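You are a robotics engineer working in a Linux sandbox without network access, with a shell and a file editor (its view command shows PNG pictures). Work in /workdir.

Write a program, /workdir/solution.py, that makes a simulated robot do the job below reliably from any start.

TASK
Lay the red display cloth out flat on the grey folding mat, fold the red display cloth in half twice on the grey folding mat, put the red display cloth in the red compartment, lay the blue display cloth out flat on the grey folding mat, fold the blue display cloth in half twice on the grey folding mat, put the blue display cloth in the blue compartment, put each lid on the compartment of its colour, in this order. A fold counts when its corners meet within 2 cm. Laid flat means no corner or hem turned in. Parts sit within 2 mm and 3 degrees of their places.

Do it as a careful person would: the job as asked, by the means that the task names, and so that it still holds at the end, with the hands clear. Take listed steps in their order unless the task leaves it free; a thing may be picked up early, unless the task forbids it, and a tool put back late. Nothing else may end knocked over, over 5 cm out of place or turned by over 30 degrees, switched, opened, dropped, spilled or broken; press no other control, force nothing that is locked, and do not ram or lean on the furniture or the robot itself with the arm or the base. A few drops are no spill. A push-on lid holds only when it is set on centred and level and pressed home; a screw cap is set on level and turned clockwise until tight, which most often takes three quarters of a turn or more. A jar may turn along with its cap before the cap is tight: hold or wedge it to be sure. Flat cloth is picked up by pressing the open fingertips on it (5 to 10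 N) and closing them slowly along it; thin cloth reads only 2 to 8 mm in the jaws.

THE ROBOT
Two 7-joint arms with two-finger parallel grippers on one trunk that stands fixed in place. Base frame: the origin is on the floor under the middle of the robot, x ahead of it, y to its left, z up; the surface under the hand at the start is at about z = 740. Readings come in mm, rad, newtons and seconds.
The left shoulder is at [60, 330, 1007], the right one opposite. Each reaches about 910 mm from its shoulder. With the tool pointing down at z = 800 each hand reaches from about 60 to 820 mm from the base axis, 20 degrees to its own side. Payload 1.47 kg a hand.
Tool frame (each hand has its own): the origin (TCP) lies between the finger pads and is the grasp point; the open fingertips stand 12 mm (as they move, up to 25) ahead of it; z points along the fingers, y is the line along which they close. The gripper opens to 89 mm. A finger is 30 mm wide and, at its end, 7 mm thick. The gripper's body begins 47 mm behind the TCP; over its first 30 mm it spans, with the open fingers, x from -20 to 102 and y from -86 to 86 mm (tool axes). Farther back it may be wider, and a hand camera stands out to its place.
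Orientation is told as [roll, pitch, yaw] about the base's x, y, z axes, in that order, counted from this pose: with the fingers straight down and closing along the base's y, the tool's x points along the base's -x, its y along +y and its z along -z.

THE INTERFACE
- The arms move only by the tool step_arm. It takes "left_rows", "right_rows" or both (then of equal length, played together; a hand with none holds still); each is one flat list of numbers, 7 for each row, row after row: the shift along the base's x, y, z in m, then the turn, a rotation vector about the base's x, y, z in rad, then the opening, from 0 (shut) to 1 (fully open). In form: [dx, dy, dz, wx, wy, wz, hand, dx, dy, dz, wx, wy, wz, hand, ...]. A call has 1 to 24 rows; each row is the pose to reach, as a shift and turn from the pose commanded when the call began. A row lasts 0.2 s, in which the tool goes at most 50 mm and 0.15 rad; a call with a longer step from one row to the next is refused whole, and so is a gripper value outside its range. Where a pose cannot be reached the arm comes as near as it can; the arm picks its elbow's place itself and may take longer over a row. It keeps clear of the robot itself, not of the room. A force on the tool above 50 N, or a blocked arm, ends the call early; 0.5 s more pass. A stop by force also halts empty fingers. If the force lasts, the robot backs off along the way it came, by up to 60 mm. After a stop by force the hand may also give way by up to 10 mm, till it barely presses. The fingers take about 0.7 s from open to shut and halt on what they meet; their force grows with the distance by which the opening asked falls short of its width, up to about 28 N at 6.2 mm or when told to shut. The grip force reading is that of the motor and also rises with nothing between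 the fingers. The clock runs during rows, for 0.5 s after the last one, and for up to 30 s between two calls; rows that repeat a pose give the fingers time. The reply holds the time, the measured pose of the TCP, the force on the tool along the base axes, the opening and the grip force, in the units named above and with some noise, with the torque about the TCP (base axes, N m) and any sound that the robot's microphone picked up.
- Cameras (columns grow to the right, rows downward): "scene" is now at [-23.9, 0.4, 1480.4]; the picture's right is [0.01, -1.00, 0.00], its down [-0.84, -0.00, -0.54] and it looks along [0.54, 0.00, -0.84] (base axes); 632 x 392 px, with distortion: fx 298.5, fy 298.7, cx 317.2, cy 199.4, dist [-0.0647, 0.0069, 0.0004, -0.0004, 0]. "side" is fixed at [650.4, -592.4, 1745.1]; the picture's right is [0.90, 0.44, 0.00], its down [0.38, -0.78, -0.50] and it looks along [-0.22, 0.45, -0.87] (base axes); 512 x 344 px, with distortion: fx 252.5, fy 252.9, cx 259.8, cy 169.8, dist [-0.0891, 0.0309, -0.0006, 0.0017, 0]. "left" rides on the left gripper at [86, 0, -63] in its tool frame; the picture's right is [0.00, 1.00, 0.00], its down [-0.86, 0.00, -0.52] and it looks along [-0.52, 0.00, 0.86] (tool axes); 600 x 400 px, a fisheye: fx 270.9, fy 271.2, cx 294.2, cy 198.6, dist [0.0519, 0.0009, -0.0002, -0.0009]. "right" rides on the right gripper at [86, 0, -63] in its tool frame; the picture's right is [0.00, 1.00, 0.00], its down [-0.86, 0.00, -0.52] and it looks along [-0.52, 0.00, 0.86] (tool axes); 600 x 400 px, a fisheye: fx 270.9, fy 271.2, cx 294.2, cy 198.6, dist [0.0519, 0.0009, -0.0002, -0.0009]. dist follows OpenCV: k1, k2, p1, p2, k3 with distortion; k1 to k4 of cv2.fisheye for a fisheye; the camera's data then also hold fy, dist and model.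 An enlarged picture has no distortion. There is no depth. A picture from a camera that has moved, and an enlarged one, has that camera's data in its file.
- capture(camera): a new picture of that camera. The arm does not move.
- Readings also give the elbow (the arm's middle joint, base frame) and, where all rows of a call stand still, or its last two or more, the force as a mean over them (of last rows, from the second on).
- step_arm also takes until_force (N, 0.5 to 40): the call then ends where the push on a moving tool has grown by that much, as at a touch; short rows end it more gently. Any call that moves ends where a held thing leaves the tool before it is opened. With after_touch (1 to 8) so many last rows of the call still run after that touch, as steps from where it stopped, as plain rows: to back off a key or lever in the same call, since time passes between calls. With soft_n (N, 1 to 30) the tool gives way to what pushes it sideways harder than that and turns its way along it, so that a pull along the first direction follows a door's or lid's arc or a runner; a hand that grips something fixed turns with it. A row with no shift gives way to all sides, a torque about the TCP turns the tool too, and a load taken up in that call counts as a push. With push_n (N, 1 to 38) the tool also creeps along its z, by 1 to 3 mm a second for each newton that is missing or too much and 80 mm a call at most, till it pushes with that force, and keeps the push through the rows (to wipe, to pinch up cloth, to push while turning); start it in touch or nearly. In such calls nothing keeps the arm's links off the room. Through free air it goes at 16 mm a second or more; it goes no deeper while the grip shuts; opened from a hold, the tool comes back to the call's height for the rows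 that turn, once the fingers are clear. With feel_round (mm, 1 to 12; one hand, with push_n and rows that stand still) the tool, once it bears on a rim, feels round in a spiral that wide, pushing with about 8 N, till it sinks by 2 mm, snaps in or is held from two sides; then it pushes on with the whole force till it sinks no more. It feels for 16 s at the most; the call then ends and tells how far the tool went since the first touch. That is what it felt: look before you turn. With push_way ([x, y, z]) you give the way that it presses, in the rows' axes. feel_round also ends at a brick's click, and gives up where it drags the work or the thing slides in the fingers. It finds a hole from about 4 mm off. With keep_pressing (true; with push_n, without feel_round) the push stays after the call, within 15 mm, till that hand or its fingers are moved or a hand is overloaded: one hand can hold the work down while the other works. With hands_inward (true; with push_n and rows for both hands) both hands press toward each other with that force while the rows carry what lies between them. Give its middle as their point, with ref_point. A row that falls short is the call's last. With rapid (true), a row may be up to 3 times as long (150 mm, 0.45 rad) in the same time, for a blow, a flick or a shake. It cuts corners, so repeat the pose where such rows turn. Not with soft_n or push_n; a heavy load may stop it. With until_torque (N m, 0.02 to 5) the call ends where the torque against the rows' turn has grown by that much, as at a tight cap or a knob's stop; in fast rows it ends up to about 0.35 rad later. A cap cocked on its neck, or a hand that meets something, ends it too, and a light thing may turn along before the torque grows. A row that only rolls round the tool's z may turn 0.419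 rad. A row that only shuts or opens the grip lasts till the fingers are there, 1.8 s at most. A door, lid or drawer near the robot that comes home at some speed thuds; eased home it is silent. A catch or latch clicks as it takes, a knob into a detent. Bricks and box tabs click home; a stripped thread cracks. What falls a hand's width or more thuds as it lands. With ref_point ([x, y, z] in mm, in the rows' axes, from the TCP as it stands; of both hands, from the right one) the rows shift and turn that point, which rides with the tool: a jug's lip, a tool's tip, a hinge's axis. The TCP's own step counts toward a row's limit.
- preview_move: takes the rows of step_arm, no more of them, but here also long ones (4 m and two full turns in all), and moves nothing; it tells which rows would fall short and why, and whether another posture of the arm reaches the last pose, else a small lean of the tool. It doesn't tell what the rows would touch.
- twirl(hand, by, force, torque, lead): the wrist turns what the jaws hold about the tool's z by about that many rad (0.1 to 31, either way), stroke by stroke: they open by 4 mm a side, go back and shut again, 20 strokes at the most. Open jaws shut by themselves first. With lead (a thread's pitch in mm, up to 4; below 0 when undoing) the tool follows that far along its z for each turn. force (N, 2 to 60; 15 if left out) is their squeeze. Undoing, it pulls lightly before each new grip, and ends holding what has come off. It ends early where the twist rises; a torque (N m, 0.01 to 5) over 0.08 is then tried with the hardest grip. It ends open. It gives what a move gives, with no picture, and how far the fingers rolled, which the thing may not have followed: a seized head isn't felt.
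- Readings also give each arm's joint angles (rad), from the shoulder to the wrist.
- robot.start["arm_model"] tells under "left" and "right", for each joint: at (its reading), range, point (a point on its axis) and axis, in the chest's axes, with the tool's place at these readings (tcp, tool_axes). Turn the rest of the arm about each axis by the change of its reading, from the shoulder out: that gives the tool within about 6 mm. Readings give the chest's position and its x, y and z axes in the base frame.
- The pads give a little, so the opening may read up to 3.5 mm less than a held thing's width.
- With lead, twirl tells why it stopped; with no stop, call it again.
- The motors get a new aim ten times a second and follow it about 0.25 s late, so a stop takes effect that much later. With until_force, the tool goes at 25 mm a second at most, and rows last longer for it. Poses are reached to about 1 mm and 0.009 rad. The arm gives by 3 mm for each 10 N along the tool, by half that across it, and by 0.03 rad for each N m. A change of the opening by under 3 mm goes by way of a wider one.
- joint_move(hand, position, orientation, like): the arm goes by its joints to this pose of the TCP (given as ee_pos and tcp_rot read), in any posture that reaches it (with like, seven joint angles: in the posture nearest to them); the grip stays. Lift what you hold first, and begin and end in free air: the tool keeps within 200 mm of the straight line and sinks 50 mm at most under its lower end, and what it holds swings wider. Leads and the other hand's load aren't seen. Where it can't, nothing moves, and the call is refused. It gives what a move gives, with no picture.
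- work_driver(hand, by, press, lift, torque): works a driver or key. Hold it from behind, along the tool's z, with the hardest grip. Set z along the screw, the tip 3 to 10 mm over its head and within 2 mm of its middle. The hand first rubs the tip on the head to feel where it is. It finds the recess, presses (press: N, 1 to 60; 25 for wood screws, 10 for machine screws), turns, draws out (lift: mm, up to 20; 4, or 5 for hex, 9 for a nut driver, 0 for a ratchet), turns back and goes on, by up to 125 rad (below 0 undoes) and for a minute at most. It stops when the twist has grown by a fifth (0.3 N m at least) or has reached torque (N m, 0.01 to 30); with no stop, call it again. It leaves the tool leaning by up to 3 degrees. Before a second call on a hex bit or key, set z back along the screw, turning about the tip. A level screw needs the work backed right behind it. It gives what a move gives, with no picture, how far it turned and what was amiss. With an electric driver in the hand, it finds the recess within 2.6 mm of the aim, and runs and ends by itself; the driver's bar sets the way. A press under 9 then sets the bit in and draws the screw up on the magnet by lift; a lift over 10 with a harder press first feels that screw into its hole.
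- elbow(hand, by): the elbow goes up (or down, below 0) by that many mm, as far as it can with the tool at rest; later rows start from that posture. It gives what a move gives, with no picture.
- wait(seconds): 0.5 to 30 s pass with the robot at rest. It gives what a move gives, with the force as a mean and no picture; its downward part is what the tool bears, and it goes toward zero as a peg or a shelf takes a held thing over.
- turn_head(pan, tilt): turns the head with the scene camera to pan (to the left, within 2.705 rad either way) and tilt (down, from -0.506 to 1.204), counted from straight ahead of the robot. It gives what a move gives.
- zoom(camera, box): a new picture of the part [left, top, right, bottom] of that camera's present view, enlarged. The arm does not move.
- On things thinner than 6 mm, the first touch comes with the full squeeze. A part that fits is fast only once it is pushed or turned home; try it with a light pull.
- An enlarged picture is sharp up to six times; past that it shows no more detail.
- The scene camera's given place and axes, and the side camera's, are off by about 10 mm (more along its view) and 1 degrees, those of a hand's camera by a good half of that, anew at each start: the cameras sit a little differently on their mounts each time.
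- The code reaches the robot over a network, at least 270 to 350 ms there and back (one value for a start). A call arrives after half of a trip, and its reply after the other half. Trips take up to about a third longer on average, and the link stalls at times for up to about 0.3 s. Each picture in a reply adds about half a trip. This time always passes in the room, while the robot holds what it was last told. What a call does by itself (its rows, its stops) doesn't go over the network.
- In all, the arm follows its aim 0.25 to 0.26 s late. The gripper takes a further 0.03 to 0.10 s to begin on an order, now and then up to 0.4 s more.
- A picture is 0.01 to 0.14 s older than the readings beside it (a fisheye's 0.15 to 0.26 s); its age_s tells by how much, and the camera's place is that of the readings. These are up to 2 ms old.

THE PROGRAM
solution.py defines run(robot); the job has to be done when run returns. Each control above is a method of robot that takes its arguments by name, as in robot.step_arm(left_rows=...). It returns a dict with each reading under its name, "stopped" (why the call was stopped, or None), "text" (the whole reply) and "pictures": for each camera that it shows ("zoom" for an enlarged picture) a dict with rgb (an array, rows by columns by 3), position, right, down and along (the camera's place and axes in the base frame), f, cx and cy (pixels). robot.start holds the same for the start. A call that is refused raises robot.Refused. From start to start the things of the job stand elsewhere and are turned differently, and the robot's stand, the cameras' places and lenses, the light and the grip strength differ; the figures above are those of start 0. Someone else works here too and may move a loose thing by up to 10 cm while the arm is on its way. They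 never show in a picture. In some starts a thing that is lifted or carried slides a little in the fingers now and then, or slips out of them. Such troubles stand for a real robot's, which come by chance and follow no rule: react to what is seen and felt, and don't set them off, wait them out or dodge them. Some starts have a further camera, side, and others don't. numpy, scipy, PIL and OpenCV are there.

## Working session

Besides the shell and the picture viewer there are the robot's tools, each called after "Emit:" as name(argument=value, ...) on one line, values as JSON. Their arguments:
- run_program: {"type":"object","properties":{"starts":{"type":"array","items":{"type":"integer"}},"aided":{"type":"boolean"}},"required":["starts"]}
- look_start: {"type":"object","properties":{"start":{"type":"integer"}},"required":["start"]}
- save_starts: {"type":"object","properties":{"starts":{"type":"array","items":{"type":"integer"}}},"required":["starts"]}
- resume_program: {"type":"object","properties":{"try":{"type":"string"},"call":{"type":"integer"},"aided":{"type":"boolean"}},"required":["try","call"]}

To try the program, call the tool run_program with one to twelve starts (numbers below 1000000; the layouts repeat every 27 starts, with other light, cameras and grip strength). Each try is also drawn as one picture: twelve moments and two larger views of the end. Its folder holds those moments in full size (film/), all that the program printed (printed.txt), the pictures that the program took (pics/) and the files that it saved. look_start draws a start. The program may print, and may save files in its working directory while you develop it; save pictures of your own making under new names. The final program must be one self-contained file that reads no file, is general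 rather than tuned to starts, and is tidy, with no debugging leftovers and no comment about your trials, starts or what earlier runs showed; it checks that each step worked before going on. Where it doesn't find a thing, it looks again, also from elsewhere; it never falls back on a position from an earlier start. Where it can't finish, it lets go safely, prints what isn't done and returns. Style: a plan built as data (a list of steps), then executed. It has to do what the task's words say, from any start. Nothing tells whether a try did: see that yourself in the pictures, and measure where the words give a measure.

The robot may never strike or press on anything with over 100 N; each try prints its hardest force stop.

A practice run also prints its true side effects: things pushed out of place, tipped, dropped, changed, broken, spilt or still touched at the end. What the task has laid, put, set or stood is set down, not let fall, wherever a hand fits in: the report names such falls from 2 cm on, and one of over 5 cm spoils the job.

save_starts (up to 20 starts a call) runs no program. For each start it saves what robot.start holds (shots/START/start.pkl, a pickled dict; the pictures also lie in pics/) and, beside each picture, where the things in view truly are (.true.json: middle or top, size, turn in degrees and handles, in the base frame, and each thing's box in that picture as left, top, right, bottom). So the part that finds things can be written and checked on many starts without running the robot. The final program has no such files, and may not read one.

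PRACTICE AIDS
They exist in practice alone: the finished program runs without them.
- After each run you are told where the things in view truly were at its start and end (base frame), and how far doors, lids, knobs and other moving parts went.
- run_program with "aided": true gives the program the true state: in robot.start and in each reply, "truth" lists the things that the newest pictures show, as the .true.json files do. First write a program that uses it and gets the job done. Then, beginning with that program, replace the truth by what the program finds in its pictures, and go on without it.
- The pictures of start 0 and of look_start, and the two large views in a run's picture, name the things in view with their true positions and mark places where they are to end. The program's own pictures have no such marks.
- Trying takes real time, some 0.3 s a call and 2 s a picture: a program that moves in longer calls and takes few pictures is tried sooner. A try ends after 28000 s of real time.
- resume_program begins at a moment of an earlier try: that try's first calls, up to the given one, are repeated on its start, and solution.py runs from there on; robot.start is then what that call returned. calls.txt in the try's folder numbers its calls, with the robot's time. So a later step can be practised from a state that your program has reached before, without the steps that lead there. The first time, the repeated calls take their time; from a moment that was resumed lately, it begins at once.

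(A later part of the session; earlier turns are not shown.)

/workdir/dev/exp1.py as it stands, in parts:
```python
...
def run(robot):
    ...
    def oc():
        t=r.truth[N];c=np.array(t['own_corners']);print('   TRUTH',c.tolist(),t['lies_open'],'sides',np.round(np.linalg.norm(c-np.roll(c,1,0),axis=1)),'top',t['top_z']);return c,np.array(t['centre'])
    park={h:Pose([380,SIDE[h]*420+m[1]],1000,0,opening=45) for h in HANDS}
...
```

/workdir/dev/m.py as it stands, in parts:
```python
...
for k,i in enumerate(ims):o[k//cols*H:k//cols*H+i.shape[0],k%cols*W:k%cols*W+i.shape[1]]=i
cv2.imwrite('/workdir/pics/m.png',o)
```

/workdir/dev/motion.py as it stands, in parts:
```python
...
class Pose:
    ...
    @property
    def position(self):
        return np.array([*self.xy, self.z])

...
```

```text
#35 step_arm {'until_force': 3} r266 t91.9 | L n9 [519.0,98.1,1068.1] F[0.2,-4.9,-1.0] w2.8 g27 j7 0.5 | R n9 [514.9,-57.1,1069.8] F[1.0,5.6,-0.1] w6.8 g20 j7 0.5 !! stopped in row 1 (left hand): the force on the tool changed by as much as was asked; the commanded pose now lies on the row's line,as far along as the tool got
   SPAN 155.25414648246917
#36 zoom {'camera': 'scene','box': [190,101,364,275]} r269 t
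   TRUTH [[604.0, -66.0, 983.0], [557.0, -53.0, 943.0], [505.0, -63.0, 1035.0], [508.0, 106.0, 1040.0]] 0.23 sides [205.  63. 106. 169.] top 1066.0
#37 step_arm  r289 t97.3 | L n20 [480.6,97.0,776.5] F[0.6,-3.7,1.0] w2.8 g28 j7 0.6 | R n20 [482.1,-53.8,777.0] F[1.1,4.0,3.0] w6.8 g19 j7 0.5
#38 step_arm  r298 t102.1 | L n10 [592.1,370.1,900.5] F[-0.2,-0.1,0.1] w44.7 g0 j7 -0.1 | R n10 [591.4,-298.6,900.1] F[0.2,-0.5,-0.4] w44.5 g0 j7 0.0
#39 zoom {'camera': 'scene','box': [207,131,344,268]} r299 t
   TRUTH [[606.0, -64.0, 754.0], [581.0, -85.0, 744.0], [470.0, -62.0, 746.0], [463.0, 113.0, 744.0]] 0.35 sides [228.  34. 113. 175.] top 776.0

start 4: the program ran to its end; ended at 111 s after 39 calls; force stops 0; side effects: none; picture: runs/005_start4/film.png
truly, at the start (base frame, mm): red display cloth middle [428.0, 343.0, 761.0], its own corners [[455.0, 323.0, 741.0], [434.0, 263.0, 758.0], [375.0, 241.0, 744.0], [394.0, 419.0, 742.0]], 24% lying open; grey folding mat top [490.0, 86.0, 742.0], turned -90.0 degrees; red compartment top [387.0, -197.0, 746.0], turned -90.0 degrees; blue display cloth middle [621.0, 428.0, 761.0], its own corners [[603.0, 453.0, 742.0], [625.0, 504.0, 753.0], [720.0, 486.0, 741.0], [545.0, 415.0, 741.0]], 22% lying open; blue compartment top [563.0, -197.0, 746.0], turned -90.0 degrees; red box lid middle [598.0, -419.0, 756.0], turned 156.0 degrees; blue box lid middle [378.0, -419.0, 756.0], turned -90.0 degrees; cloth box middle [475.0, -197.0, 762.0], turned -90.0 degrees
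truly, at the end (base frame, mm): red display cloth middle [463.0, -23.0, 749.0], its own corners [[324.0, -57.0, 744.0], [513.0, -95.0, 746.0], [533.0, -2.0, 743.0], [527.0, -25.0, 752.0]], 36% lying open; grey folding mat top [490.0, 86.0, 742.0], turned -90.0 degrees; red compartment top [387.0, -197.0, 746.0], turned -90.0 degrees; blue display cloth middle [621.0, 428.0, 761.0], its own corners [[603.0, 453.0, 742.0], [625.0, 504.0, 753.0], [720.0, 486.0, 741.0], [545.0, 415.0, 741.0]], 22% lying open; blue compartment top [563.0, -197.0, 746.0], turned -90.0 degrees; red box lid middle [598.0, -419.0, 756.0], turned 156.0 degrees; blue box lid middle [378.0, -419.0, 756.0], turned -90.0 degrees; cloth box middle [475.0, -197.0, 762.0], turned -90.0 degrees
041.0], [483.0, 186.0, 1054.0], [497.0, 165.0, 808.0]] 0.14 sides [239. 213. 236. 247.] top 1054.0
#27 step_arm  r226 t80.4 | L n17 [329.1,176.6,775.5] F[1.5,-0.2,0.6] w1.4 g28 j7 -0.3 | R n17 [332.5,-33.6,775.3] F[0.9,0.2,0.8] w1.8 g28 j7 0.1
#28 step_arm  r230 t84.1 | L n9 [439.4,418.0,900.1] F[-0.5,0.3,-0.1] w44.9 g0 j7 -0.9 | R n9 [442.3,-246.5,899.9] F[0.4,-0.2,-0.5] w44.1 g0 j7 -0.6
#29 zoom {'camera': 'scene','box': [197,127,342,272]} r231 t
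   TRUTH [[551.0, -58.0, 747.0], [302.0, -39.0, 743.0], [315.0, 202.0, 753.0], [558.0, 196.0, 745.0]] 0.94 sides [254. 250. 242. 243.] top 758.0
   KIND 2 [array([540.53812596, 179.47477821]), array([534.47477821, -40.53812596])]
#30 step_arm  r233 t88.8 | L n14 [540.3,180.3,777.4] F[0.1,0.5,-0.1] w39.9 g0 j7 0.9 | R n14 [535.2,-41.5,777.4] F[0.9,0.3,0.0] w40.0 g0 j7 1.4
#31 step_arm  r235 t90.3 | L n3 [540.7,180.3,767.8] F[-0.7,-0.3,2.6] w39.9 g0 j7 0.9 | R n3 [536.0,-41.2,767.9] F[0.0,-0.6,1.2] w40.0 g1 j7 1.4
#32 step_arm  r242 t93.9 | L n7 [541.3,180.3,768.3] F[-0.4,-0.9,2.6] w1.3 g28 j7 0.9 | R n7 [537.3,-40.5,768.2] F[0.4,0.8,1.9] w2.2 g28 j7 1.4
#33 step_arm  r246 t95.4 | L n3 [541.9,180.4,795.0] F[-0.2,-0.2,0.0] w1.3 g28 j7 0.9 | R n3 [537.9,-41.1,794.1] F[0.2,1.0,-0.8] w2.2 g27 j7 1.4
   PINCH 0 {'left': True, 'right': True}
#34 step_arm  r253 t98.4 | L n7 [489.9,156.8,1069.7] F[0.2,-0.3,-0.1] w0.7 g28 j7 1.2 | R n7 [492.1,-14.9,1070.1] F[-0.6,-0.3,0.4] w2.2 g28 j7 1.4
#35 step_arm {'until_force': 3} r259 t100.8 | L n9 [489.7,185.9,1069.4] F[0.2,-0.2,0.2] w0.0 g22 j7 1.1 | R n9 [491.1,-43.9,1069.6] F[0.1,0.4,0.1] w2.2 g28 j7 1.4 !! stopped in row 4 (left hand): the force on the tool changed by as much as was asked; the commanded pose now lies on the row's line,as far along as the tool got
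   SPAN 229.80426453832402
#36 zoom {'camera': 'scene','box': [181,69,353,241]} r261 t
   TRUTH [[506.0, -58.0, 1052.0], [438.0, -22.0, 831.0], [482.0, 6.0, 743.0], [528.0, 71.0, 860.0]] 0.15 sides [232. 234. 102. 142.] top 1055.0
#37 step_arm  r275 t105.6 | L n17 [330.3,181.1,775.3] F[0.0,0.4,0.6] w0.0 g22 j7 1.3 | R n17 [330.5,-39.7,774.5] F[0.3,0.1,-0.5] w2.2 g28 j7 1.7
#38 step_arm  r282 t109.9 | L n9 [441.4,415.9,901.8] F[-0.3,-0.4,0.0] w44.6 g0 j7 0.7 | R n9 [439.2,-243.2,899.8] F[-0.2,-0.3,0.2] w45.3 g0 j7 1.0
#39 zoom {'camera': 'scene','box': [197,127,342,272]} r283 t
   TRUTH [[324.0, -57.0, 744.0], [513.0, -95.0, 746.0], [533.0, -2.0, 743.0], [527.0, -25.0, 752.0]] 0.36 sides [206. 193.  95.  25.] top 772.0

start 5: the program ran to its end; ended at 94 s after 35 calls; force stops 0; side effects: none; picture: runs/005_start5/film.png
truly, at the start (base frame, mm): red display cloth middle [469.0, 235.0, 756.0], its own corners [[495.0, 223.0, 742.0], [491.0, 168.0, 749.0], [411.0, 131.0, 748.0], [556.0, 242.0, 741.0]], 25% lying open; grey folding mat top [490.0, -64.0, 742.0], turned -90.0 degrees; red compartment top [387.0, -347.0, 746.0], turned -90.0 degrees; blue display cloth middle [595.0, 196.0, 758.0], its own corners [[572.0, 228.0, 743.0], [578.0, 295.0, 762.0], [622.0, 293.0, 749.0], [649.0, 104.0, 743.0]], 28% lying open; blue compartment top [563.0, -347.0, 746.0], turned -90.0 degrees; red box lid middle [762.0, -580.0, 756.0], turned -136.0 degrees; blue box lid middle [466.0, -611.0, 756.0], turned 5.0 degrees; cloth box middle [475.0, -347.0, 762.0], turned -90.0 degrees
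truly, at the end (base frame, mm): red display cloth middle [438.0, -118.0, 750.0], its own corners [[320.0, -192.0, 756.0], [491.0, -166.0, 743.0], [583.0, -95.0, 743.0], [516.0, -152.0, 746.0]], 40% lying open; grey folding mat top [490.0, -64.0, 742.0], turned -90.0 degrees; red compartment top [387.0, -347.0, 746.0], turned -90.0 degrees; blue display cloth middle [595.0, 196.0, 758.0], its own corners [[572.0, 228.0, 743.0], [578.0, 295.0, 762.0], [622.0, 293.0, 749.0], [649.0, 104.0, 743.0]], 28% lying open; blue compartment top [563.0, -347.0, 746.0], turned -90.0 degrees; red box lid middle [762.0, -580.0, 756.0], turned -136.0 degrees; blue box lid middle [466.0, -611.0, 756.0], turned 5.0 degrees; cloth box middle [475.0, -347.0, 762.0], turned -90.0 degrees
#23 step_arm  r142 t61.0 | L n3 [534.6,71.4,780.8] F[0.5,0.0,2.0] w0.2 g23 j7 1.5 | R n3 [532.1,-151.5,778.9] F[0.4,0.0,0.1] w2.3 g27 j7 1.0 !! stopped in row 3 (left hand): the held thing left the tool; the commanded pose is now the measured one
   PINCH 1 {'left': False, 'right': True}
#24 step_arm  r148 t65.5 | L n13 [376.1,358.2,1001.6] F[-0.4,-0.4,0.6] w44.9 g0 j7 -0.1 | R n13 [379.4,-484.5,995.7] F[-0.1,-0.1,-0.9] w44.3 g0 j7 -0.2
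#25 zoom {'camera': 'scene','box': [237,144,358,265]} r150 t
   TRUTH [[546.0, -171.0, 753.0], [323.0, -159.0, 759.0], [304.0, 83.0, 749.0], [557.0, 76.0, 744.0]] 0.88 sides [247. 223. 243. 253.] top 761.0
   KIND 2 [array([539.26049777,  59.7731685 ]), array([ 529.7731685 , -153.26049777])]
#26 step_arm  r153 t70.0 | L n12 [536.2,61.5,773.8] F[0.1,-1.4,-0.1] w41.0 g0 j7 1.5 | R n12 [527.6,-155.2,774.7] F[-0.1,1.1,0.0] w40.4 g0 j7 1.1
#27 step_arm  r157 t72.0 | L n3 [538.0,60.6,768.0] F[-0.7,1.6,4.9] w37.8 g1 j7 1.5 | R n3 [528.3,-154.4,767.4] F[-0.4,-0.5,3.6] w40.4 g0 j7 1.1
#28 step_arm  r172 t77.8 | L n1 [538.1,58.8,768.4] F[0.2,-1.9,5.2] w1.6 g6 j7 1.5 | R n1 [530.0,-153.0,768.0] F[0.5,2.1,4.0] w2.5 g28 j7 1.1
#29 step_arm  r181 t80.0 | L n3 [537.1,61.3,791.2] F[-0.5,-1.5,-0.5] w1.6 g6 j7 1.5 | R n3 [529.0,-154.1,792.2] F[0.4,0.9,0.2] w2.5 g28 j7 1.1
   PINCH 1 {'left': True, 'right': True}
#30 step_arm  r190 t82.3 | L n7 [491.1,39.1,1065.8] F[-0.9,0.2,-1.0] w1.3 g5 j7 1.4 | R n7 [488.7,-135.8,1065.1] F[0.0,-0.2,-0.7] w2.5 g28 j7 1.2
#31 step_arm {'until_force': 3} r196 t84.5 | L n9 [488.9,65.3,1067.0] F[0.4,-0.5,0.9] w0.0 g0 j7 1.4 | R n9 [488.1,-162.4,1067.2] F[-0.3,0.4,-0.1] w2.5 g28 j7 1.2 !! stopped in row 3 (left hand): the held thing left the tool; the commanded pose is now the measured one
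   SPAN 227.7014053535902
#32 zoom {'camera': 'scene','box': [217,98,360,240]} r198 t
   TRUTH [[504.0, -178.0, 1055.0], [439.0, -156.0, 856.0], [521.0, -50.0, 764.0], [530.0, -115.0, 843.0]] 0.16 sides [223. 210. 163. 103.] top 1063.0
#33 step_arm  r209 t89.4 | L n17 [332.9,61.0,775.1] F[0.1,0.2,-1.1] w0.0 g0 j7 1.7 | R n17 [329.7,-162.1,775.0] F[-0.7,-0.2,-1.1] w2.5 g28 j7 1.4
#34 step_arm  r214 t93.0 | L n9 [440.2,263.6,900.0] F[0.3,-0.3,-0.1] w44.6 g0 j7 0.9 | R n9 [444.0,-394.9,903.3] F[-0.3,1.0,-0.2] w45.7 g0 j7 0.7
#35 zoom {'camera': 'scene','box': [237,144,358,265]} r215 t
   TRUTH [[320.0, -192.0, 756.0], [491.0, -166.0, 743.0], [583.0, -95.0, 743.0], [516.0, -152.0, 746.0]] 0.4 sides [200. 173. 116.  88.] top 771.0

start 6: the program ran to its end; ended at 106 s after 39 calls; force stops 0; side effects: none; picture: runs/005_start6/film.png
truly, at the start (base frame, mm): red display cloth middle [502.0, 316.0, 763.0], its own corners [[526.0, 314.0, 742.0], [557.0, 274.0, 752.0], [484.0, 218.0, 741.0], [514.0, 385.0, 811.0]], 17% lying open; grey folding mat top [590.0, 36.0, 742.0], turned -90.0 degrees; red compartment top [487.0, -247.0, 746.0], turned -90.0 degrees; blue display cloth middle [655.0, 340.0, 757.0], its own corners [[626.0, 366.0, 741.0], [628.0, 425.0, 755.0], [673.0, 426.0, 749.0], [633.0, 243.0, 755.0]], 26% lying open; blue compartment top [663.0, -247.0, 746.0], turned -90.0 degrees; red box lid middle [741.0, -482.0, 756.0], turned 63.0 degrees; blue box lid middle [488.0, -485.0, 756.0], turned -117.0 degrees; cloth box middle [575.0, -247.0, 762.0], turned -90.0 degrees
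truly, at the end (base frame, mm): red display cloth middle [506.0, 40.0, 746.0], its own corners [[628.0, -82.0, 743.0], [451.0, -75.0, 760.0], [443.0, 118.0, 750.0], [589.0, 145.0, 762.0]], 75% lying open; grey folding mat top [590.0, 36.0, 742.0], turned -90.0 degrees; red compartment top [487.0, -247.0, 746.0], turned -90.0 degrees; blue display cloth middle [655.0, 340.0, 757.0], its own corners [[626.0, 366.0, 741.0], [628.0, 425.0, 755.0], [673.0, 426.0, 749.0], [633.0, 243.0, 755.0]], 26% lying open; blue compartment top [663.0, -247.0, 746.0], turned -90.0 degrees; red box lid middle [741.0, -482.0, 756.0], turned 63.0 degrees; blue box lid middle [488.0, -485.0, 756.0], turned -117.0 degrees; cloth box middle [575.0, -247.0, 762.0], turned -90.0 degrees
-72.0, 831.0], [461.0, 151.0, 841.0], [520.0, 130.0, 1035.0]] 0.14 sides [219. 201. 234. 204.] top 1060.0
#27 step_arm  r166 t76.1 | L n19 [431.1,117.7,775.0] F[0.0,0.6,1.6] w2.1 g26 j7 2.1 | R n19 [430.5,-76.0,775.9] F[-1.7,0.4,0.1] w2.5 g26 j7 2.1
#28 step_arm  r171 t79.6 | L n9 [541.2,366.9,899.3] F[0.8,-0.1,-0.8] w45.2 g0 j7 1.5 | R n9 [541.9,-293.4,901.2] F[-0.2,0.4,1.1] w44.5 g0 j7 1.6
#29 zoom {'camera': 'scene','box': [231,141,349,259]} r172 t
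   TRUTH [[439.0, -77.0, 750.0], [634.0, -69.0, 764.0], [637.0, 108.0, 743.0], [436.0, 136.0, 749.0]] 0.72 sides [213. 196. 178. 203.] top 768.0
   KIND 0 [array([608.76676691,  94.4765186 ]), array([606.24127503, -54.52750236])]
#30 step_arm  r175 t83.6 | L n9 [610.1,94.3,777.7] F[0.3,0.0,0.7] w39.7 g0 j7 1.9 | R n9 [606.6,-55.4,777.0] F[-0.1,-0.8,-0.6] w40.0 g0 j7 1.9
#31 step_arm  r179 t85.0 | L n3 [610.8,94.3,769.0] F[0.5,-0.3,3.2] w39.7 g0 j7 1.9 | R n3 [607.7,-55.7,767.8] F[0.3,0.1,2.1] w40.0 g0 j7 1.9
#32 step_arm  r190 t88.8 | L n7 [611.6,94.2,769.8] F[-0.3,0.2,3.7] w9.5 g22 j7 1.9 | R n7 [608.7,-55.3,768.3] F[-0.2,0.6,2.8] w2.5 g26 j7 1.9
#33 step_arm  r195 t91.1 | L n3 [610.2,94.4,793.4] F[-0.4,-0.4,0.5] w9.5 g23 j7 1.9 | R n3 [608.8,-55.5,793.2] F[0.5,-0.4,-0.1] w2.5 g26 j7 1.9
   PINCH 0 {'left': True, 'right': True}
#34 step_arm  r202 t93.5 | L n8 [517.7,100.9,1070.8] F[0.3,-7.3,0.7] w8.9 g21 j7 2.0 | R n8 [518.4,-59.9,1069.0] F[0.6,7.9,-0.5] w2.5 g26 j7 2.0
#35 step_arm {'until_force': 3} r205 t94.8 | L n9 [516.5,102.3,1073.1] F[-0.5,-0.1,-0.8] w3.5 g8 j7 2.0 | R n9 [518.4,-60.8,1070.8] F[0.7,0.4,0.2] w2.5 g26 j7 2.0 !! stopped in row 1 (left hand): the force on the tool changed by as much as was asked; the commanded pose now lies on the row's line,as far along as the tool got
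   SPAN 163.111066454732
#36 zoom {'camera': 'scene','box': [219,106,364,251]} r207 t
   TRUTH [[514.0, -80.0, 841.0], [541.0, -77.0, 1033.0], [524.0, 121.0, 1035.0], [496.0, 128.0, 872.0]] 0.12 sides [211. 194. 199. 166.] top 1062.0
#37 step_arm  r222 t100.5 | L n19 [431.3,97.9,776.6] F[2.0,0.5,4.3] w3.5 g26 j7 2.1 | R n19 [429.0,-57.0,775.2] F[-0.1,0.1,-0.4] w2.5 g26 j7 2.1
#38 step_arm  r228 t104.9 | L n10 [539.2,364.7,900.4] F[0.1,0.5,0.3] w44.6 g0 j7 1.5 | R n10 [539.4,-294.1,899.7] F[-0.9,0.4,-0.5] w44.3 g0 j7 1.6
#39 zoom {'camera': 'scene','box': [231,141,349,259]} r229 t
   TRUTH [[628.0, -82.0, 743.0], [451.0, -75.0, 760.0], [443.0, 118.0, 750.0], [589.0, 145.0, 762.0]] 0.75 sides [231. 178. 193. 149.] top 765.0

start 7: the program ran to its end; ended at 93 s after 35 calls; force stops 0; side effects: none; picture: runs/005_start7/film.png
truly, at the start (base frame, mm): red display cloth middle [454.0, 285.0, 757.0], its own corners [[509.0, 307.0, 748.0], [535.0, 261.0, 749.0], [439.0, 168.0, 742.0], [398.0, 334.0, 750.0]], 28% lying open; grey folding mat top [590.0, -14.0, 742.0], turned -90.0 degrees; red compartment top [487.0, -297.0, 746.0], turned -90.0 degrees; blue display cloth middle [695.0, 297.0, 760.0], its own corners [[644.0, 315.0, 743.0], [667.0, 377.0, 751.0], [770.0, 373.0, 742.0], [736.0, 212.0, 741.0]], 28% lying open; blue compartment top [663.0, -297.0, 746.0], turned -90.0 degrees; red box lid middle [759.0, -505.0, 756.0], turned -95.0 degrees; blue box lid middle [522.0, -520.0, 756.0], turned -79.0 degrees
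truly, at the end (base frame, mm): red display cloth middle [447.0, -40.0, 757.0], its own corners [[451.0, -52.0, 743.0], [419.0, -118.0, 774.0], [418.0, 113.0, 744.0], [434.0, -96.0, 743.0]], 20% lying open; grey folding mat top [590.0, -14.0, 742.0], turned -90.0 degrees; red compartment top [487.0, -297.0, 746.0], turned -90.0 degrees; blue display cloth middle [695.0, 297.0, 760.0], its own corners [[644.0, 315.0, 743.0], [667.0, 377.0, 751.0], [770.0, 373.0, 742.0], [736.0, 212.0, 741.0]], 28% lying open; blue compartment top [663.0, -297.0, 746.0], turned -90.0 degrees; red box lid middle [759.0, -505.0, 756.0], turned -95.0 degrees; blue box lid middle [522.0, -520.0, 756.0], turned -79.0 degrees; cloth box middle [575.0, -297.0, 762.0], turned -90.0 degrees
 n1 [450.2,-89.0,774.6] F[-2.7,-0.9,17.7] w10.8 g26 j7 2.4
#23 step_arm  r170 t62.8 | L n3 [453.6,104.2,793.5] F[-0.2,0.0,0.3] w2.7 g27 j7 2.3 | R n3 [447.6,-91.4,793.8] F[0.3,0.1,0.1] w5.9 g13 j7 2.3
   PINCH 1 {'left': True, 'right': True}
#24 step_arm  r183 t66.2 | L n8 [519.2,85.6,1070.3] F[0.0,0.6,0.5] w2.7 g28 j7 2.2 | R n8 [521.4,-85.5,1068.9] F[-0.3,-0.3,0.7] w5.9 g12 j7 2.1
#25 step_arm {'until_force': 3} r190 t68.2 | L n9 [519.1,101.0,1069.7] F[0.3,-2.8,-0.7] w2.7 g28 j7 2.1 | R n9 [520.9,-100.1,1070.0] F[0.1,0.9,0.0] w5.9 g12 j7 2.1 !! stopped in row 3 (right hand): the force on the tool changed by as much as was asked; the commanded pose now lies on the row's line,as far along as the tool got
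   SPAN 201.10805553234312
#26 zoom {'camera': 'scene','box': [179,83,347,251]} r192 t
   TRUTH [[506.0, -71.0, 966.0], [510.0, -111.0, 1037.0], [515.0, 111.0, 1025.0], [494.0, -103.0, 1001.0]] 0.14 sides [ 49.  82. 222. 216.] top 1065.0
#27 step_arm  r219 t73.7 | L n19 [430.3,97.6,775.2] F[0.8,0.9,0.4] w2.7 g28 j7 2.5 | R n19 [432.9,-94.1,779.4] F[2.6,-0.6,8.1] w5.6 g28 j7 2.3
#28 step_arm  r232 t78.4 | L n9 [544.1,314.7,900.6] F[0.0,0.4,0.4] w44.7 g0 j7 1.7 | R n9 [539.5,-343.2,899.7] F[-0.8,0.3,0.3] w44.5 g0 j7 1.6
#29 zoom {'camera': 'scene','box': [205,123,341,259]} r233 t
   TRUTH [[465.0, -50.0, 745.0], [411.0, -108.0, 756.0], [432.0, 118.0, 743.0], [446.0, -100.0, 743.0]] 0.2 sides [ 54.  80. 227. 218.] top 778.0
   KIND 0 [array([458.58459347, 101.46944072]), array([440.17520351, -96.65066079])]
#30 step_arm  r238 t82.2 | L n8 [460.3,102.5,775.5] F[0.2,0.4,0.5] w39.8 g0 j7 2.4 | R n8 [438.7,-96.4,775.4] F[0.7,0.8,0.8] w40.6 g0 j7 2.4
#31 step_arm  r246 t84.4 | L n3 [459.5,102.3,767.5] F[-1.0,1.0,4.5] w40.4 g1 j7 2.4 | R n3 [442.1,-95.9,769.4] F[0.6,-2.0,7.8] w40.2 g2 j7 2.4
#32 step_arm  r253 t86.3 | L n1 [459.4,101.5,767.9] F[0.0,0.2,4.1] w0.0 g20 j7 2.4 | R n1 [444.6,-95.3,772.4] F[3.1,-0.6,12.4] w11.2 g28 j7 2.4
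#33 step_arm  r259 t87.8 | L n3 [459.9,102.6,792.6] F[0.3,0.0,-0.5] w0.0 g20 j7 2.3 | R n3 [440.7,-96.0,793.0] F[-0.3,0.6,0.5] w10.8 g27 j7 2.4
   PINCH 1 {'left': False, 'right': True}
#34 step_arm  r265 t92.7 | L n16 [379.7,406.9,997.9] F[-0.6,0.2,-0.7] w43.9 g0 j7 -0.3 | R n16 [378.6,-434.5,998.3] F[0.1,-0.6,-0.2] w44.6 g0 j7 -0.3
#35 zoom {'camera': 'scene','box': [205,123,341,259]} r266 t
   TRUTH [[451.0, -52.0, 743.0], [419.0, -118.0, 774.0], [418.0, 113.0, 744.0], [434.0, -96.0, 743.0]] 0.2 sides [ 47.  80. 233. 210.] top 785.0

start 8: the program ran to its end; ended at 114 s after 41 calls; force stops 2, the hardest at 65 N; side effects: none; picture: runs/005_start8/film.png
truly, at the start (base frame, mm): red display cloth middle [420.0, 334.0, 761.0], its own corners [[449.0, 319.0, 741.0], [434.0, 247.0, 756.0], [401.0, 236.0, 741.0], [439.0, 408.0, 762.0]], 19% lying open; grey folding mat top [540.0, -14.0, 742.0], turned -90.0 degrees; red compartment top [437.0, -297.0, 746.0], turned -90.0 degrees; blue display cloth middle [668.0, 295.0, 758.0], its own corners [[646.0, 317.0, 741.0], [655.0, 373.0, 747.0], [772.0, 362.0, 741.0], [613.0, 233.0, 745.0]], 24% lying open; blue compartment top [613.0, -297.0, 746.0], turned -90.0 degrees; red box lid middle [806.0, -534.0, 756.0], turned -162.0 degrees; blue box lid middle [564.0, -531.0, 756.0], turned 160.0 degrees; cloth box middle [525.0, -297.0, 762.0], turned -90.0 degrees
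truly, at the end (base frame, mm): red display cloth middle [564.0, 185.0, 747.0], its own corners [[730.0, 158.0, 746.0], [626.0, 170.0, 743.0], [424.0, 188.0, 741.0], [566.0, 146.0, 748.0]], 52% lying open; grey folding mat top [540.0, -14.0, 742.0], turned -90.0 degrees; red compartment top [351.0, -295.0, 746.0], turned -84.0 degrees; blue display cloth middle [665.0, 295.0, 756.0], its own corners [[646.0, 317.0, 741.0], [655.0, 373.0, 747.0], [775.0, 349.0, 742.0], [610.0, 236.0, 741.0]], 25% lying open; blue compartment top [526.0, -276.0, 746.0], turned -84.0 degrees; red box lid middle [806.0, -534.0, 756.0], turned -162.0 degrees; blue box lid middle [564.0, -531.0, 756.0], turned 160.0 degrees; cloth box middle [439.0, -285.0, 762.0], turned -84.0 degrees
7.3,782.8] F[-0.5,1.8,2.4] w1.9 g28 j7 -0.8 | R n3 [599.3,163.0,780.7] F[0.0,-1.0,0.0] w0.0 g23 j7 2.1 !! stops so far: 2,the hardest at 65 N / stopped in row 3 (right hand): the held thing left the tool; the commanded pose is now the measured one
   PINCH 0 {'left': True, 'right': False}
#34 step_arm  r245 t97.0 | L n19 [379.0,405.4,998.2] F[-1.2,0.8,0.2] w44.3 g0 j7 0.2 | R n19 [383.1,-434.0,998.6] F[-0.3,-0.3,-0.4] w45.4 g0 j7 0.0 !! stops so far: 2,the hardest at 65 N
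#35 zoom {'camera': 'scene','box': [249,144,371,265]} r246 t
   TRUTH [[733.0, 166.0, 746.0], [628.0, 179.0, 743.0], [426.0, 184.0, 741.0], [572.0, 149.0, 747.0]] 0.51 sides [162. 106. 202. 150.] top 776.0
   KIND 1 [array([703.89472069, 174.99348189]), array([598.58512779, 163.87383543])]
#36 step_arm  r251 t102.6 | L n18 [701.7,174.5,897.0] F[0.0,0.2,-0.1] w39.6 g0 j7 -1.3 | R n18 [588.1,132.0,905.4] F[-0.1,-0.1,0.7] w40.0 g0 j7 2.0 !! right hand out of reach,approached as far as the arm can: row 15 (row 15: the arm would meet the other arm; short by 33.0 mm and 0.07 rad) / stops so far: 2,the hardest at 65 N
#37 step_arm  r252 t103.8 | L n24 [702.2,174.6,893.1] F[-0.8,0.5,0.2] w39.6 g0 j7 -1.3 | R n24 [588.4,133.2,903.6] F[-0.4,0.1,-0.1] w40.0 g0 j7 2.0 !! right hand out of reach,approached as far as the arm can: row 1 (row 1: the arm would meet the other arm; short by 3.0 mm and 0.0 rad) / stops so far: 2,the hardest at 65 N
#38 step_arm  r252 t105.3 | L n7 [702.2,174.6,893.1] F[0.8,0.1,-0.3] w33.5 g0 j7 -1.3 | R n7 [588.3,135.0,895.1] F[0.1,-0.7,0.0] w34.1 g0 j7 2.0 !! left hand out of reach,approached as far as the arm can: row 1 (row 1: the arm would meet the other arm; short by 18.0 mm and 0.0 rad) / right hand out of reach,approached as far as the arm can: row 1 (row 1: the arm would meet the other arm; short by 11.0 mm and 0.0 rad) / stops so far: 2,the hardest at 65 N
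#39 step_arm  r254 t108.0 | L n8 [702.2,175.6,793.4] F[-0.2,0.6,0.5] w0.3 g22 j7 -1.3 | R n8 [588.4,134.5,793.8] F[-0.4,0.4,0.3] w0.2 g21 j7 2.0 !! stops so far: 2,the hardest at 65 N
   PINCH 0 {'left': False, 'right': False}
#40 step_arm  r260 t113.3 | L n18 [378.0,407.4,1002.6] F[-0.1,0.0,0.4] w44.8 g0 j7 0.1 | R n18 [381.0,-433.9,996.5] F[-0.5,0.2,-0.1] w44.6 g0 j7 0.0 !! stops so far: 2,the hardest at 65 N
#41 zoom {'camera': 'scene','box': [249,144,371,265]} r261 t
   TRUTH [[730.0, 158.0, 746.0], [626.0, 170.0, 743.0], [424.0, 188.0, 741.0], [566.0, 146.0, 748.0]] 0.52 sides [164. 105. 203. 148.] top 776.0

start 9: the program ran to its end; ended at 102 s after 39 calls; force stops 0; side effects: none; picture: runs/005_start9/film.png
truly, at the start (base frame, mm): red display cloth middle [417.0, 254.0, 755.0], its own corners [[449.0, 237.0, 741.0], [437.0, 177.0, 758.0], [389.0, 124.0, 743.0], [356.0, 360.0, 743.0]], 34% lying open; grey folding mat top [490.0, -14.0, 742.0], turned -90.0 degrees; red compartment top [387.0, -297.0, 746.0], turned -90.0 degrees; blue display cloth middle [643.0, 305.0, 761.0], its own corners [[624.0, 321.0, 742.0], [636.0, 374.0, 752.0], [738.0, 352.0, 741.0], [569.0, 344.0, 741.0]], 22% lying open; blue compartment top [563.0, -297.0, 746.0], turned -90.0 degrees; red box lid middle [639.0, -571.0, 756.0], turned -20.0 degrees; blue box lid middle [406.0, -557.0, 756.0], turned -89.0 degrees; cloth box middle [475.0, -297.0, 762.0], turned -90.0 degrees
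truly, at the end (base frame, mm): red display cloth middle [334.0, -32.0, 752.0], its own corners [[350.0, -92.0, 760.0], [418.0, -95.0, 753.0], [302.0, 38.0, 760.0], [320.0, 104.0, 744.0]], 28% lying open; grey folding mat top [490.0, -14.0, 742.0], turned -90.0 degrees; red compartment top [387.0, -297.0, 746.0], turned -90.0 degrees; blue display cloth middle [643.0, 305.0, 761.0], its own corners [[624.0, 321.0, 742.0], [636.0, 374.0, 752.0], [738.0, 352.0, 741.0], [569.0, 344.0, 741.0]], 22% lying open; blue compartment top [563.0, -297.0, 746.0], turned -90.0 degrees; red box lid middle [639.0, -571.0, 756.0], turned -20.0 degrees; blue box lid middle [406.0, -557.0, 756.0], turned -89.0 degrees; cloth box middle [475.0, -297.0, 762.0], turned -90.0 degrees
6.0], [513.0, -25.0, 839.0], [461.0, -20.0, 781.0]] 0.14 sides [207. 137. 206.  78.] top 1066.0
#27 step_arm  r186 t70.4 | L n17 [328.9,64.3,776.4] F[-1.1,-0.1,-0.5] w0.0 g12 j7 0.8 | R n17 [330.2,-65.1,776.0] F[0.9,-0.1,3.1] w4.5 g7 j7 0.8
#28 step_arm  r191 t74.1 | L n10 [438.4,314.7,899.1] F[0.0,-0.2,0.2] w44.6 g0 j7 0.1 | R n10 [439.2,-343.5,899.9] F[0.5,0.4,0.6] w44.4 g0 j7 0.1
#29 zoom {'camera': 'scene','box': [192,123,349,281]} r192 t
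   TRUTH [[453.0, -133.0, 749.0], [307.0, -62.0, 743.0], [547.0, -28.0, 746.0], [578.0, 17.0, 743.0]] 0.35 sides [195. 162. 242.  55.] top 780.0
   KIND 1 [array([550.85618145,   3.17201697]), array([ 461.70650784, -103.80759138])]
#30 step_arm  r196 t78.1 | L n10 [550.2,3.2,779.5] F[1.0,0.2,0.0] w39.5 g0 j7 -0.1 | R n10 [461.6,-105.0,778.3] F[-0.2,-0.2,-0.1] w39.6 g0 j7 1.1
#31 step_arm  r202 t80.3 | L n3 [551.5,3.0,768.7] F[-0.1,0.4,3.1] w39.5 g0 j7 -0.1 | R n3 [461.6,-103.7,768.9] F[-0.1,-1.2,3.4] w39.6 g0 j7 1.1
#32 step_arm  r221 t86.1 | L n1 [548.5,-1.4,769.7] F[-2.7,-2.9,3.2] w4.0 g10 j7 -0.1 | R n1 [463.4,-101.8,770.8] F[2.9,2.3,5.0] w4.2 g27 j7 1.1
#33 step_arm  r226 t87.5 | L n3 [546.6,-0.3,793.5] F[-3.0,-3.0,0.4] w3.5 g9 j7 -0.1 | R n3 [462.1,-100.9,795.4] F[2.5,3.4,-0.5] w3.9 g28 j7 1.1
   PINCH 1 {'left': True, 'right': True}
#34 step_arm  r237 t90.4 | L n8 [484.4,74.7,1070.1] F[-0.4,-14.4,0.2] w3.3 g28 j7 0.5 | R n8 [486.4,-75.4,1073.1] F[0.9,15.2,-0.2] w3.1 g28 j7 0.5
#35 step_arm {'until_force': 3} r241 t91.7 | L n9 [481.9,70.0,1070.2] F[-1.3,-7.6,0.5] w3.3 g28 j7 0.5 | R n9 [485.3,-74.1,1073.0] F[-0.1,6.4,-0.7] w3.1 g28 j7 0.5 !! stopped in row 1 (left hand): the force on the tool changed by as much as was asked; the commanded pose now lies on the row's line,as far along as the tool got
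   SPAN 144.1401054529932
#36 zoom {'camera': 'scene','box': [162,62,348,249]} r243 t
   TRUTH [[499.0, -78.0, 1039.0], [428.0, -96.0, 922.0], [464.0, 23.0, 1046.0], [479.0, 82.0, 1028.0]] 0.22 sides [162. 138. 176.  63.] top 1070.0
#37 step_arm  r258 t96.3 | L n17 [329.7,71.7,776.0] F[0.2,-3.8,0.4] w3.3 g28 j7 0.8 | R n17 [332.4,-67.4,775.7] F[0.9,4.5,2.7] w3.1 g28 j7 0.7
#38 step_arm  r269 t101.0 | L n10 [441.7,319.3,899.7] F[0.8,-0.1,0.4] w44.8 g0 j7 0.1 | R n10 [440.3,-347.7,900.2] F[-0.6,0.6,0.4] w45.0 g0 j7 0.1
#39 zoom {'camera': 'scene','box': [192,123,349,281]} r270 t
   TRUTH [[350.0, -92.0, 760.0], [418.0, -95.0, 753.0], [302.0, 38.0, 760.0], [320.0, 104.0, 744.0]] 0.28 sides [199.  68. 177.  70.] top 773.0

start 14: the program ran to its end; ended at 104 s after 39 calls; force stops 0; side effects: none; picture: runs/005_start14/film.png
truly, at the start (base frame, mm): red display cloth middle [364.0, 158.0, 758.0], its own corners [[410.0, 174.0, 743.0], [441.0, 124.0, 753.0], [321.0, 41.0, 744.0], [348.0, 232.0, 761.0]], 27% lying open; grey folding mat top [440.0, -114.0, 742.0], turned -90.0 degrees; red compartment top [337.0, -397.0, 746.0], turned -90.0 degrees; blue display cloth middle [606.0, 197.0, 759.0], its own corners [[587.0, 214.0, 742.0], [613.0, 260.0, 742.0], [709.0, 243.0, 743.0], [636.0, 126.0, 741.0]], 22% lying open; blue compartment top [513.0, -397.0, 746.0], turned -90.0 degrees; red box lid middle [589.0, -642.0, 756.0], turned -169.0 degrees; blue box lid middle [351.0, -633.0, 756.0], turned -167.0 degrees; cloth box middle [425.0, -397.0, 762.0], turned -90.0 degrees
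truly, at the end (base frame, mm): red display cloth middle [390.0, -100.0, 745.0], its own corners [[513.0, -229.0, 743.0], [510.0, 18.0, 746.0], [271.0, 25.0, 745.0], [264.0, -215.0, 743.0]], 95% lying open; grey folding mat top [440.0, -114.0, 742.0], turned -90.0 degrees; red compartment top [337.0, -397.0, 746.0], turned -90.0 degrees; blue display cloth middle [606.0, 197.0, 759.0], its own corners [[587.0, 214.0, 742.0], [613.0, 260.0, 742.0], [709.0, 243.0, 743.0], [636.0, 126.0, 741.0]], 22% lying open; blue compartment top [513.0, -397.0, 746.0], turned -90.0 degrees; red box lid middle [589.0, -642.0, 756.0], turned -169.0 degrees; blue box lid middle [351.0, -633.0, 756.0], turned -167.0 degrees; cloth box middle [425.0, -397.0, 762.0], turned -90.0 degrees
.0], [436.0, 9.0, 1045.0], [404.0, -215.0, 1051.0]] 0.21 sides [211. 125. 195. 226.] top 1063.0
#27 step_arm  r218 t72.0 | L n17 [277.9,3.2,773.7] F[0.8,0.6,1.1] w1.4 g26 j7 1.3 | R n17 [278.6,-202.2,774.9] F[-0.6,-0.3,0.1] w2.3 g21 j7 0.6
#28 step_arm  r222 t75.2 | L n9 [389.3,219.5,898.1] F[0.0,-0.3,0.4] w44.3 g0 j7 0.1 | R n9 [389.9,-443.7,900.1] F[-0.5,0.3,-0.1] w44.4 g0 j7 -0.1
#29 zoom {'camera': 'scene','box': [237,134,367,264]} r223 t
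   TRUTH [[481.0, -247.0, 743.0], [441.0, -114.0, 753.0], [258.0, 9.0, 752.0], [240.0, -229.0, 743.0]] 0.78 sides [242. 139. 220. 239.] top 761.0
   KIND 1 [array([267.85421041, -19.82524132]), array([ 254.07744344, -201.98471569])]
#30 step_arm  r226 t79.0 | L n9 [269.4,-20.6,775.6] F[0.5,0.0,0.7] w40.0 g0 j7 1.3 | R n9 [255.3,-202.3,777.6] F[0.1,0.5,1.0] w39.5 g0 j7 0.7
#31 step_arm  r229 t80.4 | L n3 [268.8,-19.5,767.8] F[-2.1,0.2,7.8] w40.5 g1 j7 1.4 | R n3 [255.3,-202.1,767.8] F[0.3,0.0,1.7] w39.5 g0 j7 0.7
#32 step_arm  r249 t88.9 | L n7 [270.1,-22.0,769.2] F[-0.8,-3.3,8.7] w7.6 g7 j7 1.4 | R n7 [256.1,-201.4,768.9] F[1.1,3.7,0.4] w5.8 g3 j7 0.7
#33 step_arm  r255 t90.4 | L n3 [269.0,-19.9,792.1] F[-0.5,-4.1,-0.2] w6.4 g4 j7 1.3 | R n3 [255.5,-201.1,794.3] F[0.7,4.8,-0.2] w6.3 g3 j7 0.7
   PINCH 0 {'left': True, 'right': True}
#34 step_arm  r265 t93.1 | L n9 [440.4,-10.6,1069.3] F[-0.3,-2.6,0.8] w1.9 g26 j7 0.9 | R n9 [440.5,-183.2,1069.8] F[0.3,1.8,-0.3] w2.2 g25 j7 0.4
#35 step_arm {'until_force': 3} r269 t94.5 | L n9 [439.9,-9.5,1070.1] F[-0.6,-3.3,0.4] w1.9 g26 j7 0.9 | R n9 [439.8,-183.1,1069.4] F[0.6,2.0,0.1] w2.2 g26 j7 0.4 !! stopped in row 1 (left hand): the force on the tool changed by as much as was asked; the commanded pose now lies on the row's line,as far along as the tool got
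   SPAN 173.60002880184092
#36 zoom {'camera': 'scene','box': [215,85,371,241]} r271 t
   TRUTH [[469.0, -226.0, 840.0], [461.0, 5.0, 837.0], [426.0, 2.0, 1012.0], [425.0, -187.0, 1031.0]] 0.2 sides [200. 231. 178. 190.] top 1056.0
#37 step_arm  r286 t99.3 | L n17 [280.2,-15.3,774.5] F[0.7,-0.5,1.5] w1.9 g26 j7 1.4 | R n17 [279.2,-185.7,777.7] F[-1.0,0.5,-0.5] w2.2 g26 j7 0.6
#38 step_arm  r291 t103.1 | L n10 [389.1,215.8,899.0] F[0.8,0.7,-1.1] w44.9 g0 j7 0.9 | R n10 [391.4,-448.2,903.0] F[-0.4,-0.1,-0.1] w44.4 g0 j7 -0.1
#39 zoom {'camera': 'scene','box': [237,134,367,264]} r292 t
   TRUTH [[513.0, -229.0, 743.0], [510.0, 18.0, 746.0], [271.0, 25.0, 745.0], [264.0, -215.0, 743.0]] 0.95 sides [249. 247. 239. 240.] top 755.0

start 19: the program ran to its end; ended at 97 s after 39 calls; force stops 2, the hardest at 57 N; side effects: none; picture: runs/005_start19/film.png
truly, at the start (base frame, mm): red display cloth middle [352.0, 232.0, 758.0], its own corners [[381.0, 215.0, 742.0], [377.0, 164.0, 747.0], [293.0, 129.0, 741.0], [340.0, 291.0, 759.0]], 22% lying open; grey folding mat top [440.0, -114.0, 742.0], turned -90.0 degrees; red compartment top [337.0, -397.0, 746.0], turned -90.0 degrees; blue display cloth middle [625.0, 154.0, 760.0], its own corners [[588.0, 179.0, 741.0], [611.0, 235.0, 750.0], [668.0, 257.0, 745.0], [571.0, 105.0, 779.0]], 22% lying open; blue compartment top [513.0, -397.0, 746.0], turned -90.0 degrees; red box lid middle [528.0, -625.0, 756.0], turned -89.0 degrees; blue box lid middle [318.0, -595.0, 756.0], turned -95.0 degrees; cloth box middle [425.0, -397.0, 762.0], turned -90.0 degrees
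truly, at the end (base frame, mm): red display cloth middle [294.0, -116.0, 750.0], its own corners [[329.0, -255.0, 745.0], [333.0, -161.0, 749.0], [227.0, 38.0, 741.0], [393.0, -92.0, 743.0]], 36% lying open; grey folding mat top [440.0, -114.0, 742.0], turned -90.0 degrees; red compartment top [337.0, -397.0, 746.0], turned -90.0 degrees; blue display cloth middle [625.0, 154.0, 760.0], its own corners [[588.0, 179.0, 741.0], [611.0, 235.0, 750.0], [668.0, 257.0, 745.0], [571.0, 105.0, 779.0]], 22% lying open; blue compartment top [513.0, -397.0, 746.0], turned -90.0 degrees; red box lid middle [528.0, -625.0, 756.0], turned -89.0 degrees; blue box lid middle [318.0, -595.0, 756.0], turned -95.0 degrees; cloth box middle [425.0, -397.0, 762.0], turned -90.0 degrees
2 g0 j7 1.1 !! stops so far: 2,the hardest at 57 N
#29 zoom {'camera': 'scene','box': [212,115,355,258]} r186 t
   TRUTH [[324.0, -272.0, 746.0], [293.0, -172.0, 743.0], [229.0, -11.0, 741.0], [287.0, -184.0, 743.0]] 0.36 sides [ 96. 105. 173. 182.] top 776.0
   KIND 0 [array([259.99794729, -15.37347276]), array([ 309.09754658, -161.82572583])]
#30 step_arm  r189 t76.8 | L n9 [261.1,-13.4,772.4] F[0.4,10.1,-3.6] w40.3 g0 j7 0.6 | R n9 [309.9,-168.5,773.6] F[-0.8,-10.9,5.6] w39.2 g0 j7 1.5 !! stops so far: 2,the hardest at 57 N
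#31 step_arm  r195 t78.8 | L n3 [262.3,-14.6,766.1] F[0.2,9.6,5.6] w40.6 g1 j7 0.6 | R n3 [309.8,-167.6,769.3] F[-5.0,-16.3,25.4] w41.6 g7 j7 1.5 !! stops so far: 2,the hardest at 57 N
#32 step_arm  r206 t81.5 | L n1 [262.9,-14.4,767.5] F[-0.2,13.5,9.9] w8.1 g28 j7 0.6 | R n1 [312.8,-165.6,770.6] F[-3.4,-17.6,21.3] w3.3 g27 j7 1.5 !! stops so far: 2,the hardest at 57 N
#33 step_arm  r213 t83.1 | L n3 [260.9,-14.4,789.0] F[-2.9,10.0,-1.6] w3.4 g28 j7 0.6 | R n3 [309.3,-168.5,791.4] F[2.5,-10.1,0.8] w3.3 g28 j7 1.5 !! stops so far: 2,the hardest at 57 N
   PINCH 1 {'left': True, 'right': True}
#34 step_arm  r227 t86.1 | L n9 [443.0,-17.5,1068.0] F[1.2,-0.5,-0.7] w3.4 g28 j7 -0.3 | R n9 [436.6,-189.2,1066.7] F[0.8,1.1,-0.2] w3.3 g28 j7 1.7 !! stops so far: 2,the hardest at 57 N
#35 step_arm {'until_force': 3} r232 t87.6 | L n9 [442.2,-12.1,1068.4] F[0.2,-2.5,-0.6] w3.4 g27 j7 -0.3 | R n9 [437.0,-193.5,1068.4] F[0.6,2.0,0.6] w3.3 g28 j7 1.7 !! stops so far: 2,the hardest at 57 N / stopped in row 2 (right hand): the force on the tool changed by as much as was asked; the commanded pose now lies on the row's line,as far along as the tool got
   SPAN 181.47451611727746
#36 zoom {'camera': 'scene','box': [184,61,356,232]} r234 t
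   TRUTH [[407.0, -231.0, 966.0], [437.0, -164.0, 996.0], [407.0, 33.0, 1043.0], [416.0, -95.0, 934.0]] 0.12 sides [140.  79. 205. 168.] top 1081.0
#37 step_arm  r253 t92.5 | L n17 [278.7,-11.4,773.4] F[-0.2,-0.4,0.0] w3.4 g28 j7 0.3 | R n17 [283.2,-186.6,775.2] F[1.4,-0.8,2.1] w3.3 g28 j7 1.8 !! stops so far: 2,the hardest at 57 N
#38 step_arm  r260 t96.3 | L n10 [392.2,218.7,896.1] F[0.3,0.5,0.5] w44.8 g0 j7 -0.4 | R n10 [393.7,-442.5,899.5] F[0.3,-0.1,-0.2] w44.4 g0 j7 1.2 !! stops so far: 2,the hardest at 57 N
#39 zoom {'camera': 'scene','box': [212,115,355,258]} r261 t
   TRUTH [[329.0, -255.0, 745.0], [333.0, -161.0, 749.0], [227.0, 38.0, 741.0], [393.0, -92.0, 743.0]] 0.36 sides [175.  94. 226. 211.] top 767.0
```

```bash
cd /workdir && cat > dev/sheet.py <<'E'
import sys,glob,pickle,cv2,numpy as np
# sheet.py size maxcols dirs...
sz=int(sys.argv[1]);mc=int(sys.argv[2]);rows=[]
for d in sys.argv[3:]:
    row=[]
    for f in sorted(glob.glob(d+'/p*.pkl'))[:mc]:
        o=pickle.load(open(f,'rb'));im=cv2.imread(f[:-3]+'png');p=o['pic'];M=np.array([p['right'],p['down'],p['along']])
        for t in o['truth']:
            for c in t.get('own_corners',[]):
                v=M@(np.array(c)-p['position']);u=v[:2]/v[2]*p['f']+[p['cx'],p['cy']];cv2.circle(im,(int(u[0]),int(u[1])),3,(0,255,255),-1)
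        H,W=im.shape[:2];im=im[:,(W-H)//2:(W+H)//2];im=cv2.resize(im,(sz,sz),interpolation=cv2.INTER_AREA)
        cv2.putText(im,d.split('start')[-1]+':'+f[-7:-4],(3,14),0,.45,(0,0,0),1);row.append(im)
    rows.append(np.hstack(row+[np.zeros((sz,sz,3),np.uint8)]*(mc-len(row))))
cv2.imwrite('/workdir/pics/m.png',np.vstack(rows))
E
python3 dev/sheet.py 240 8 runs/005_start{0,3,4,5,6,7,14}
```

```text
(no output)
```

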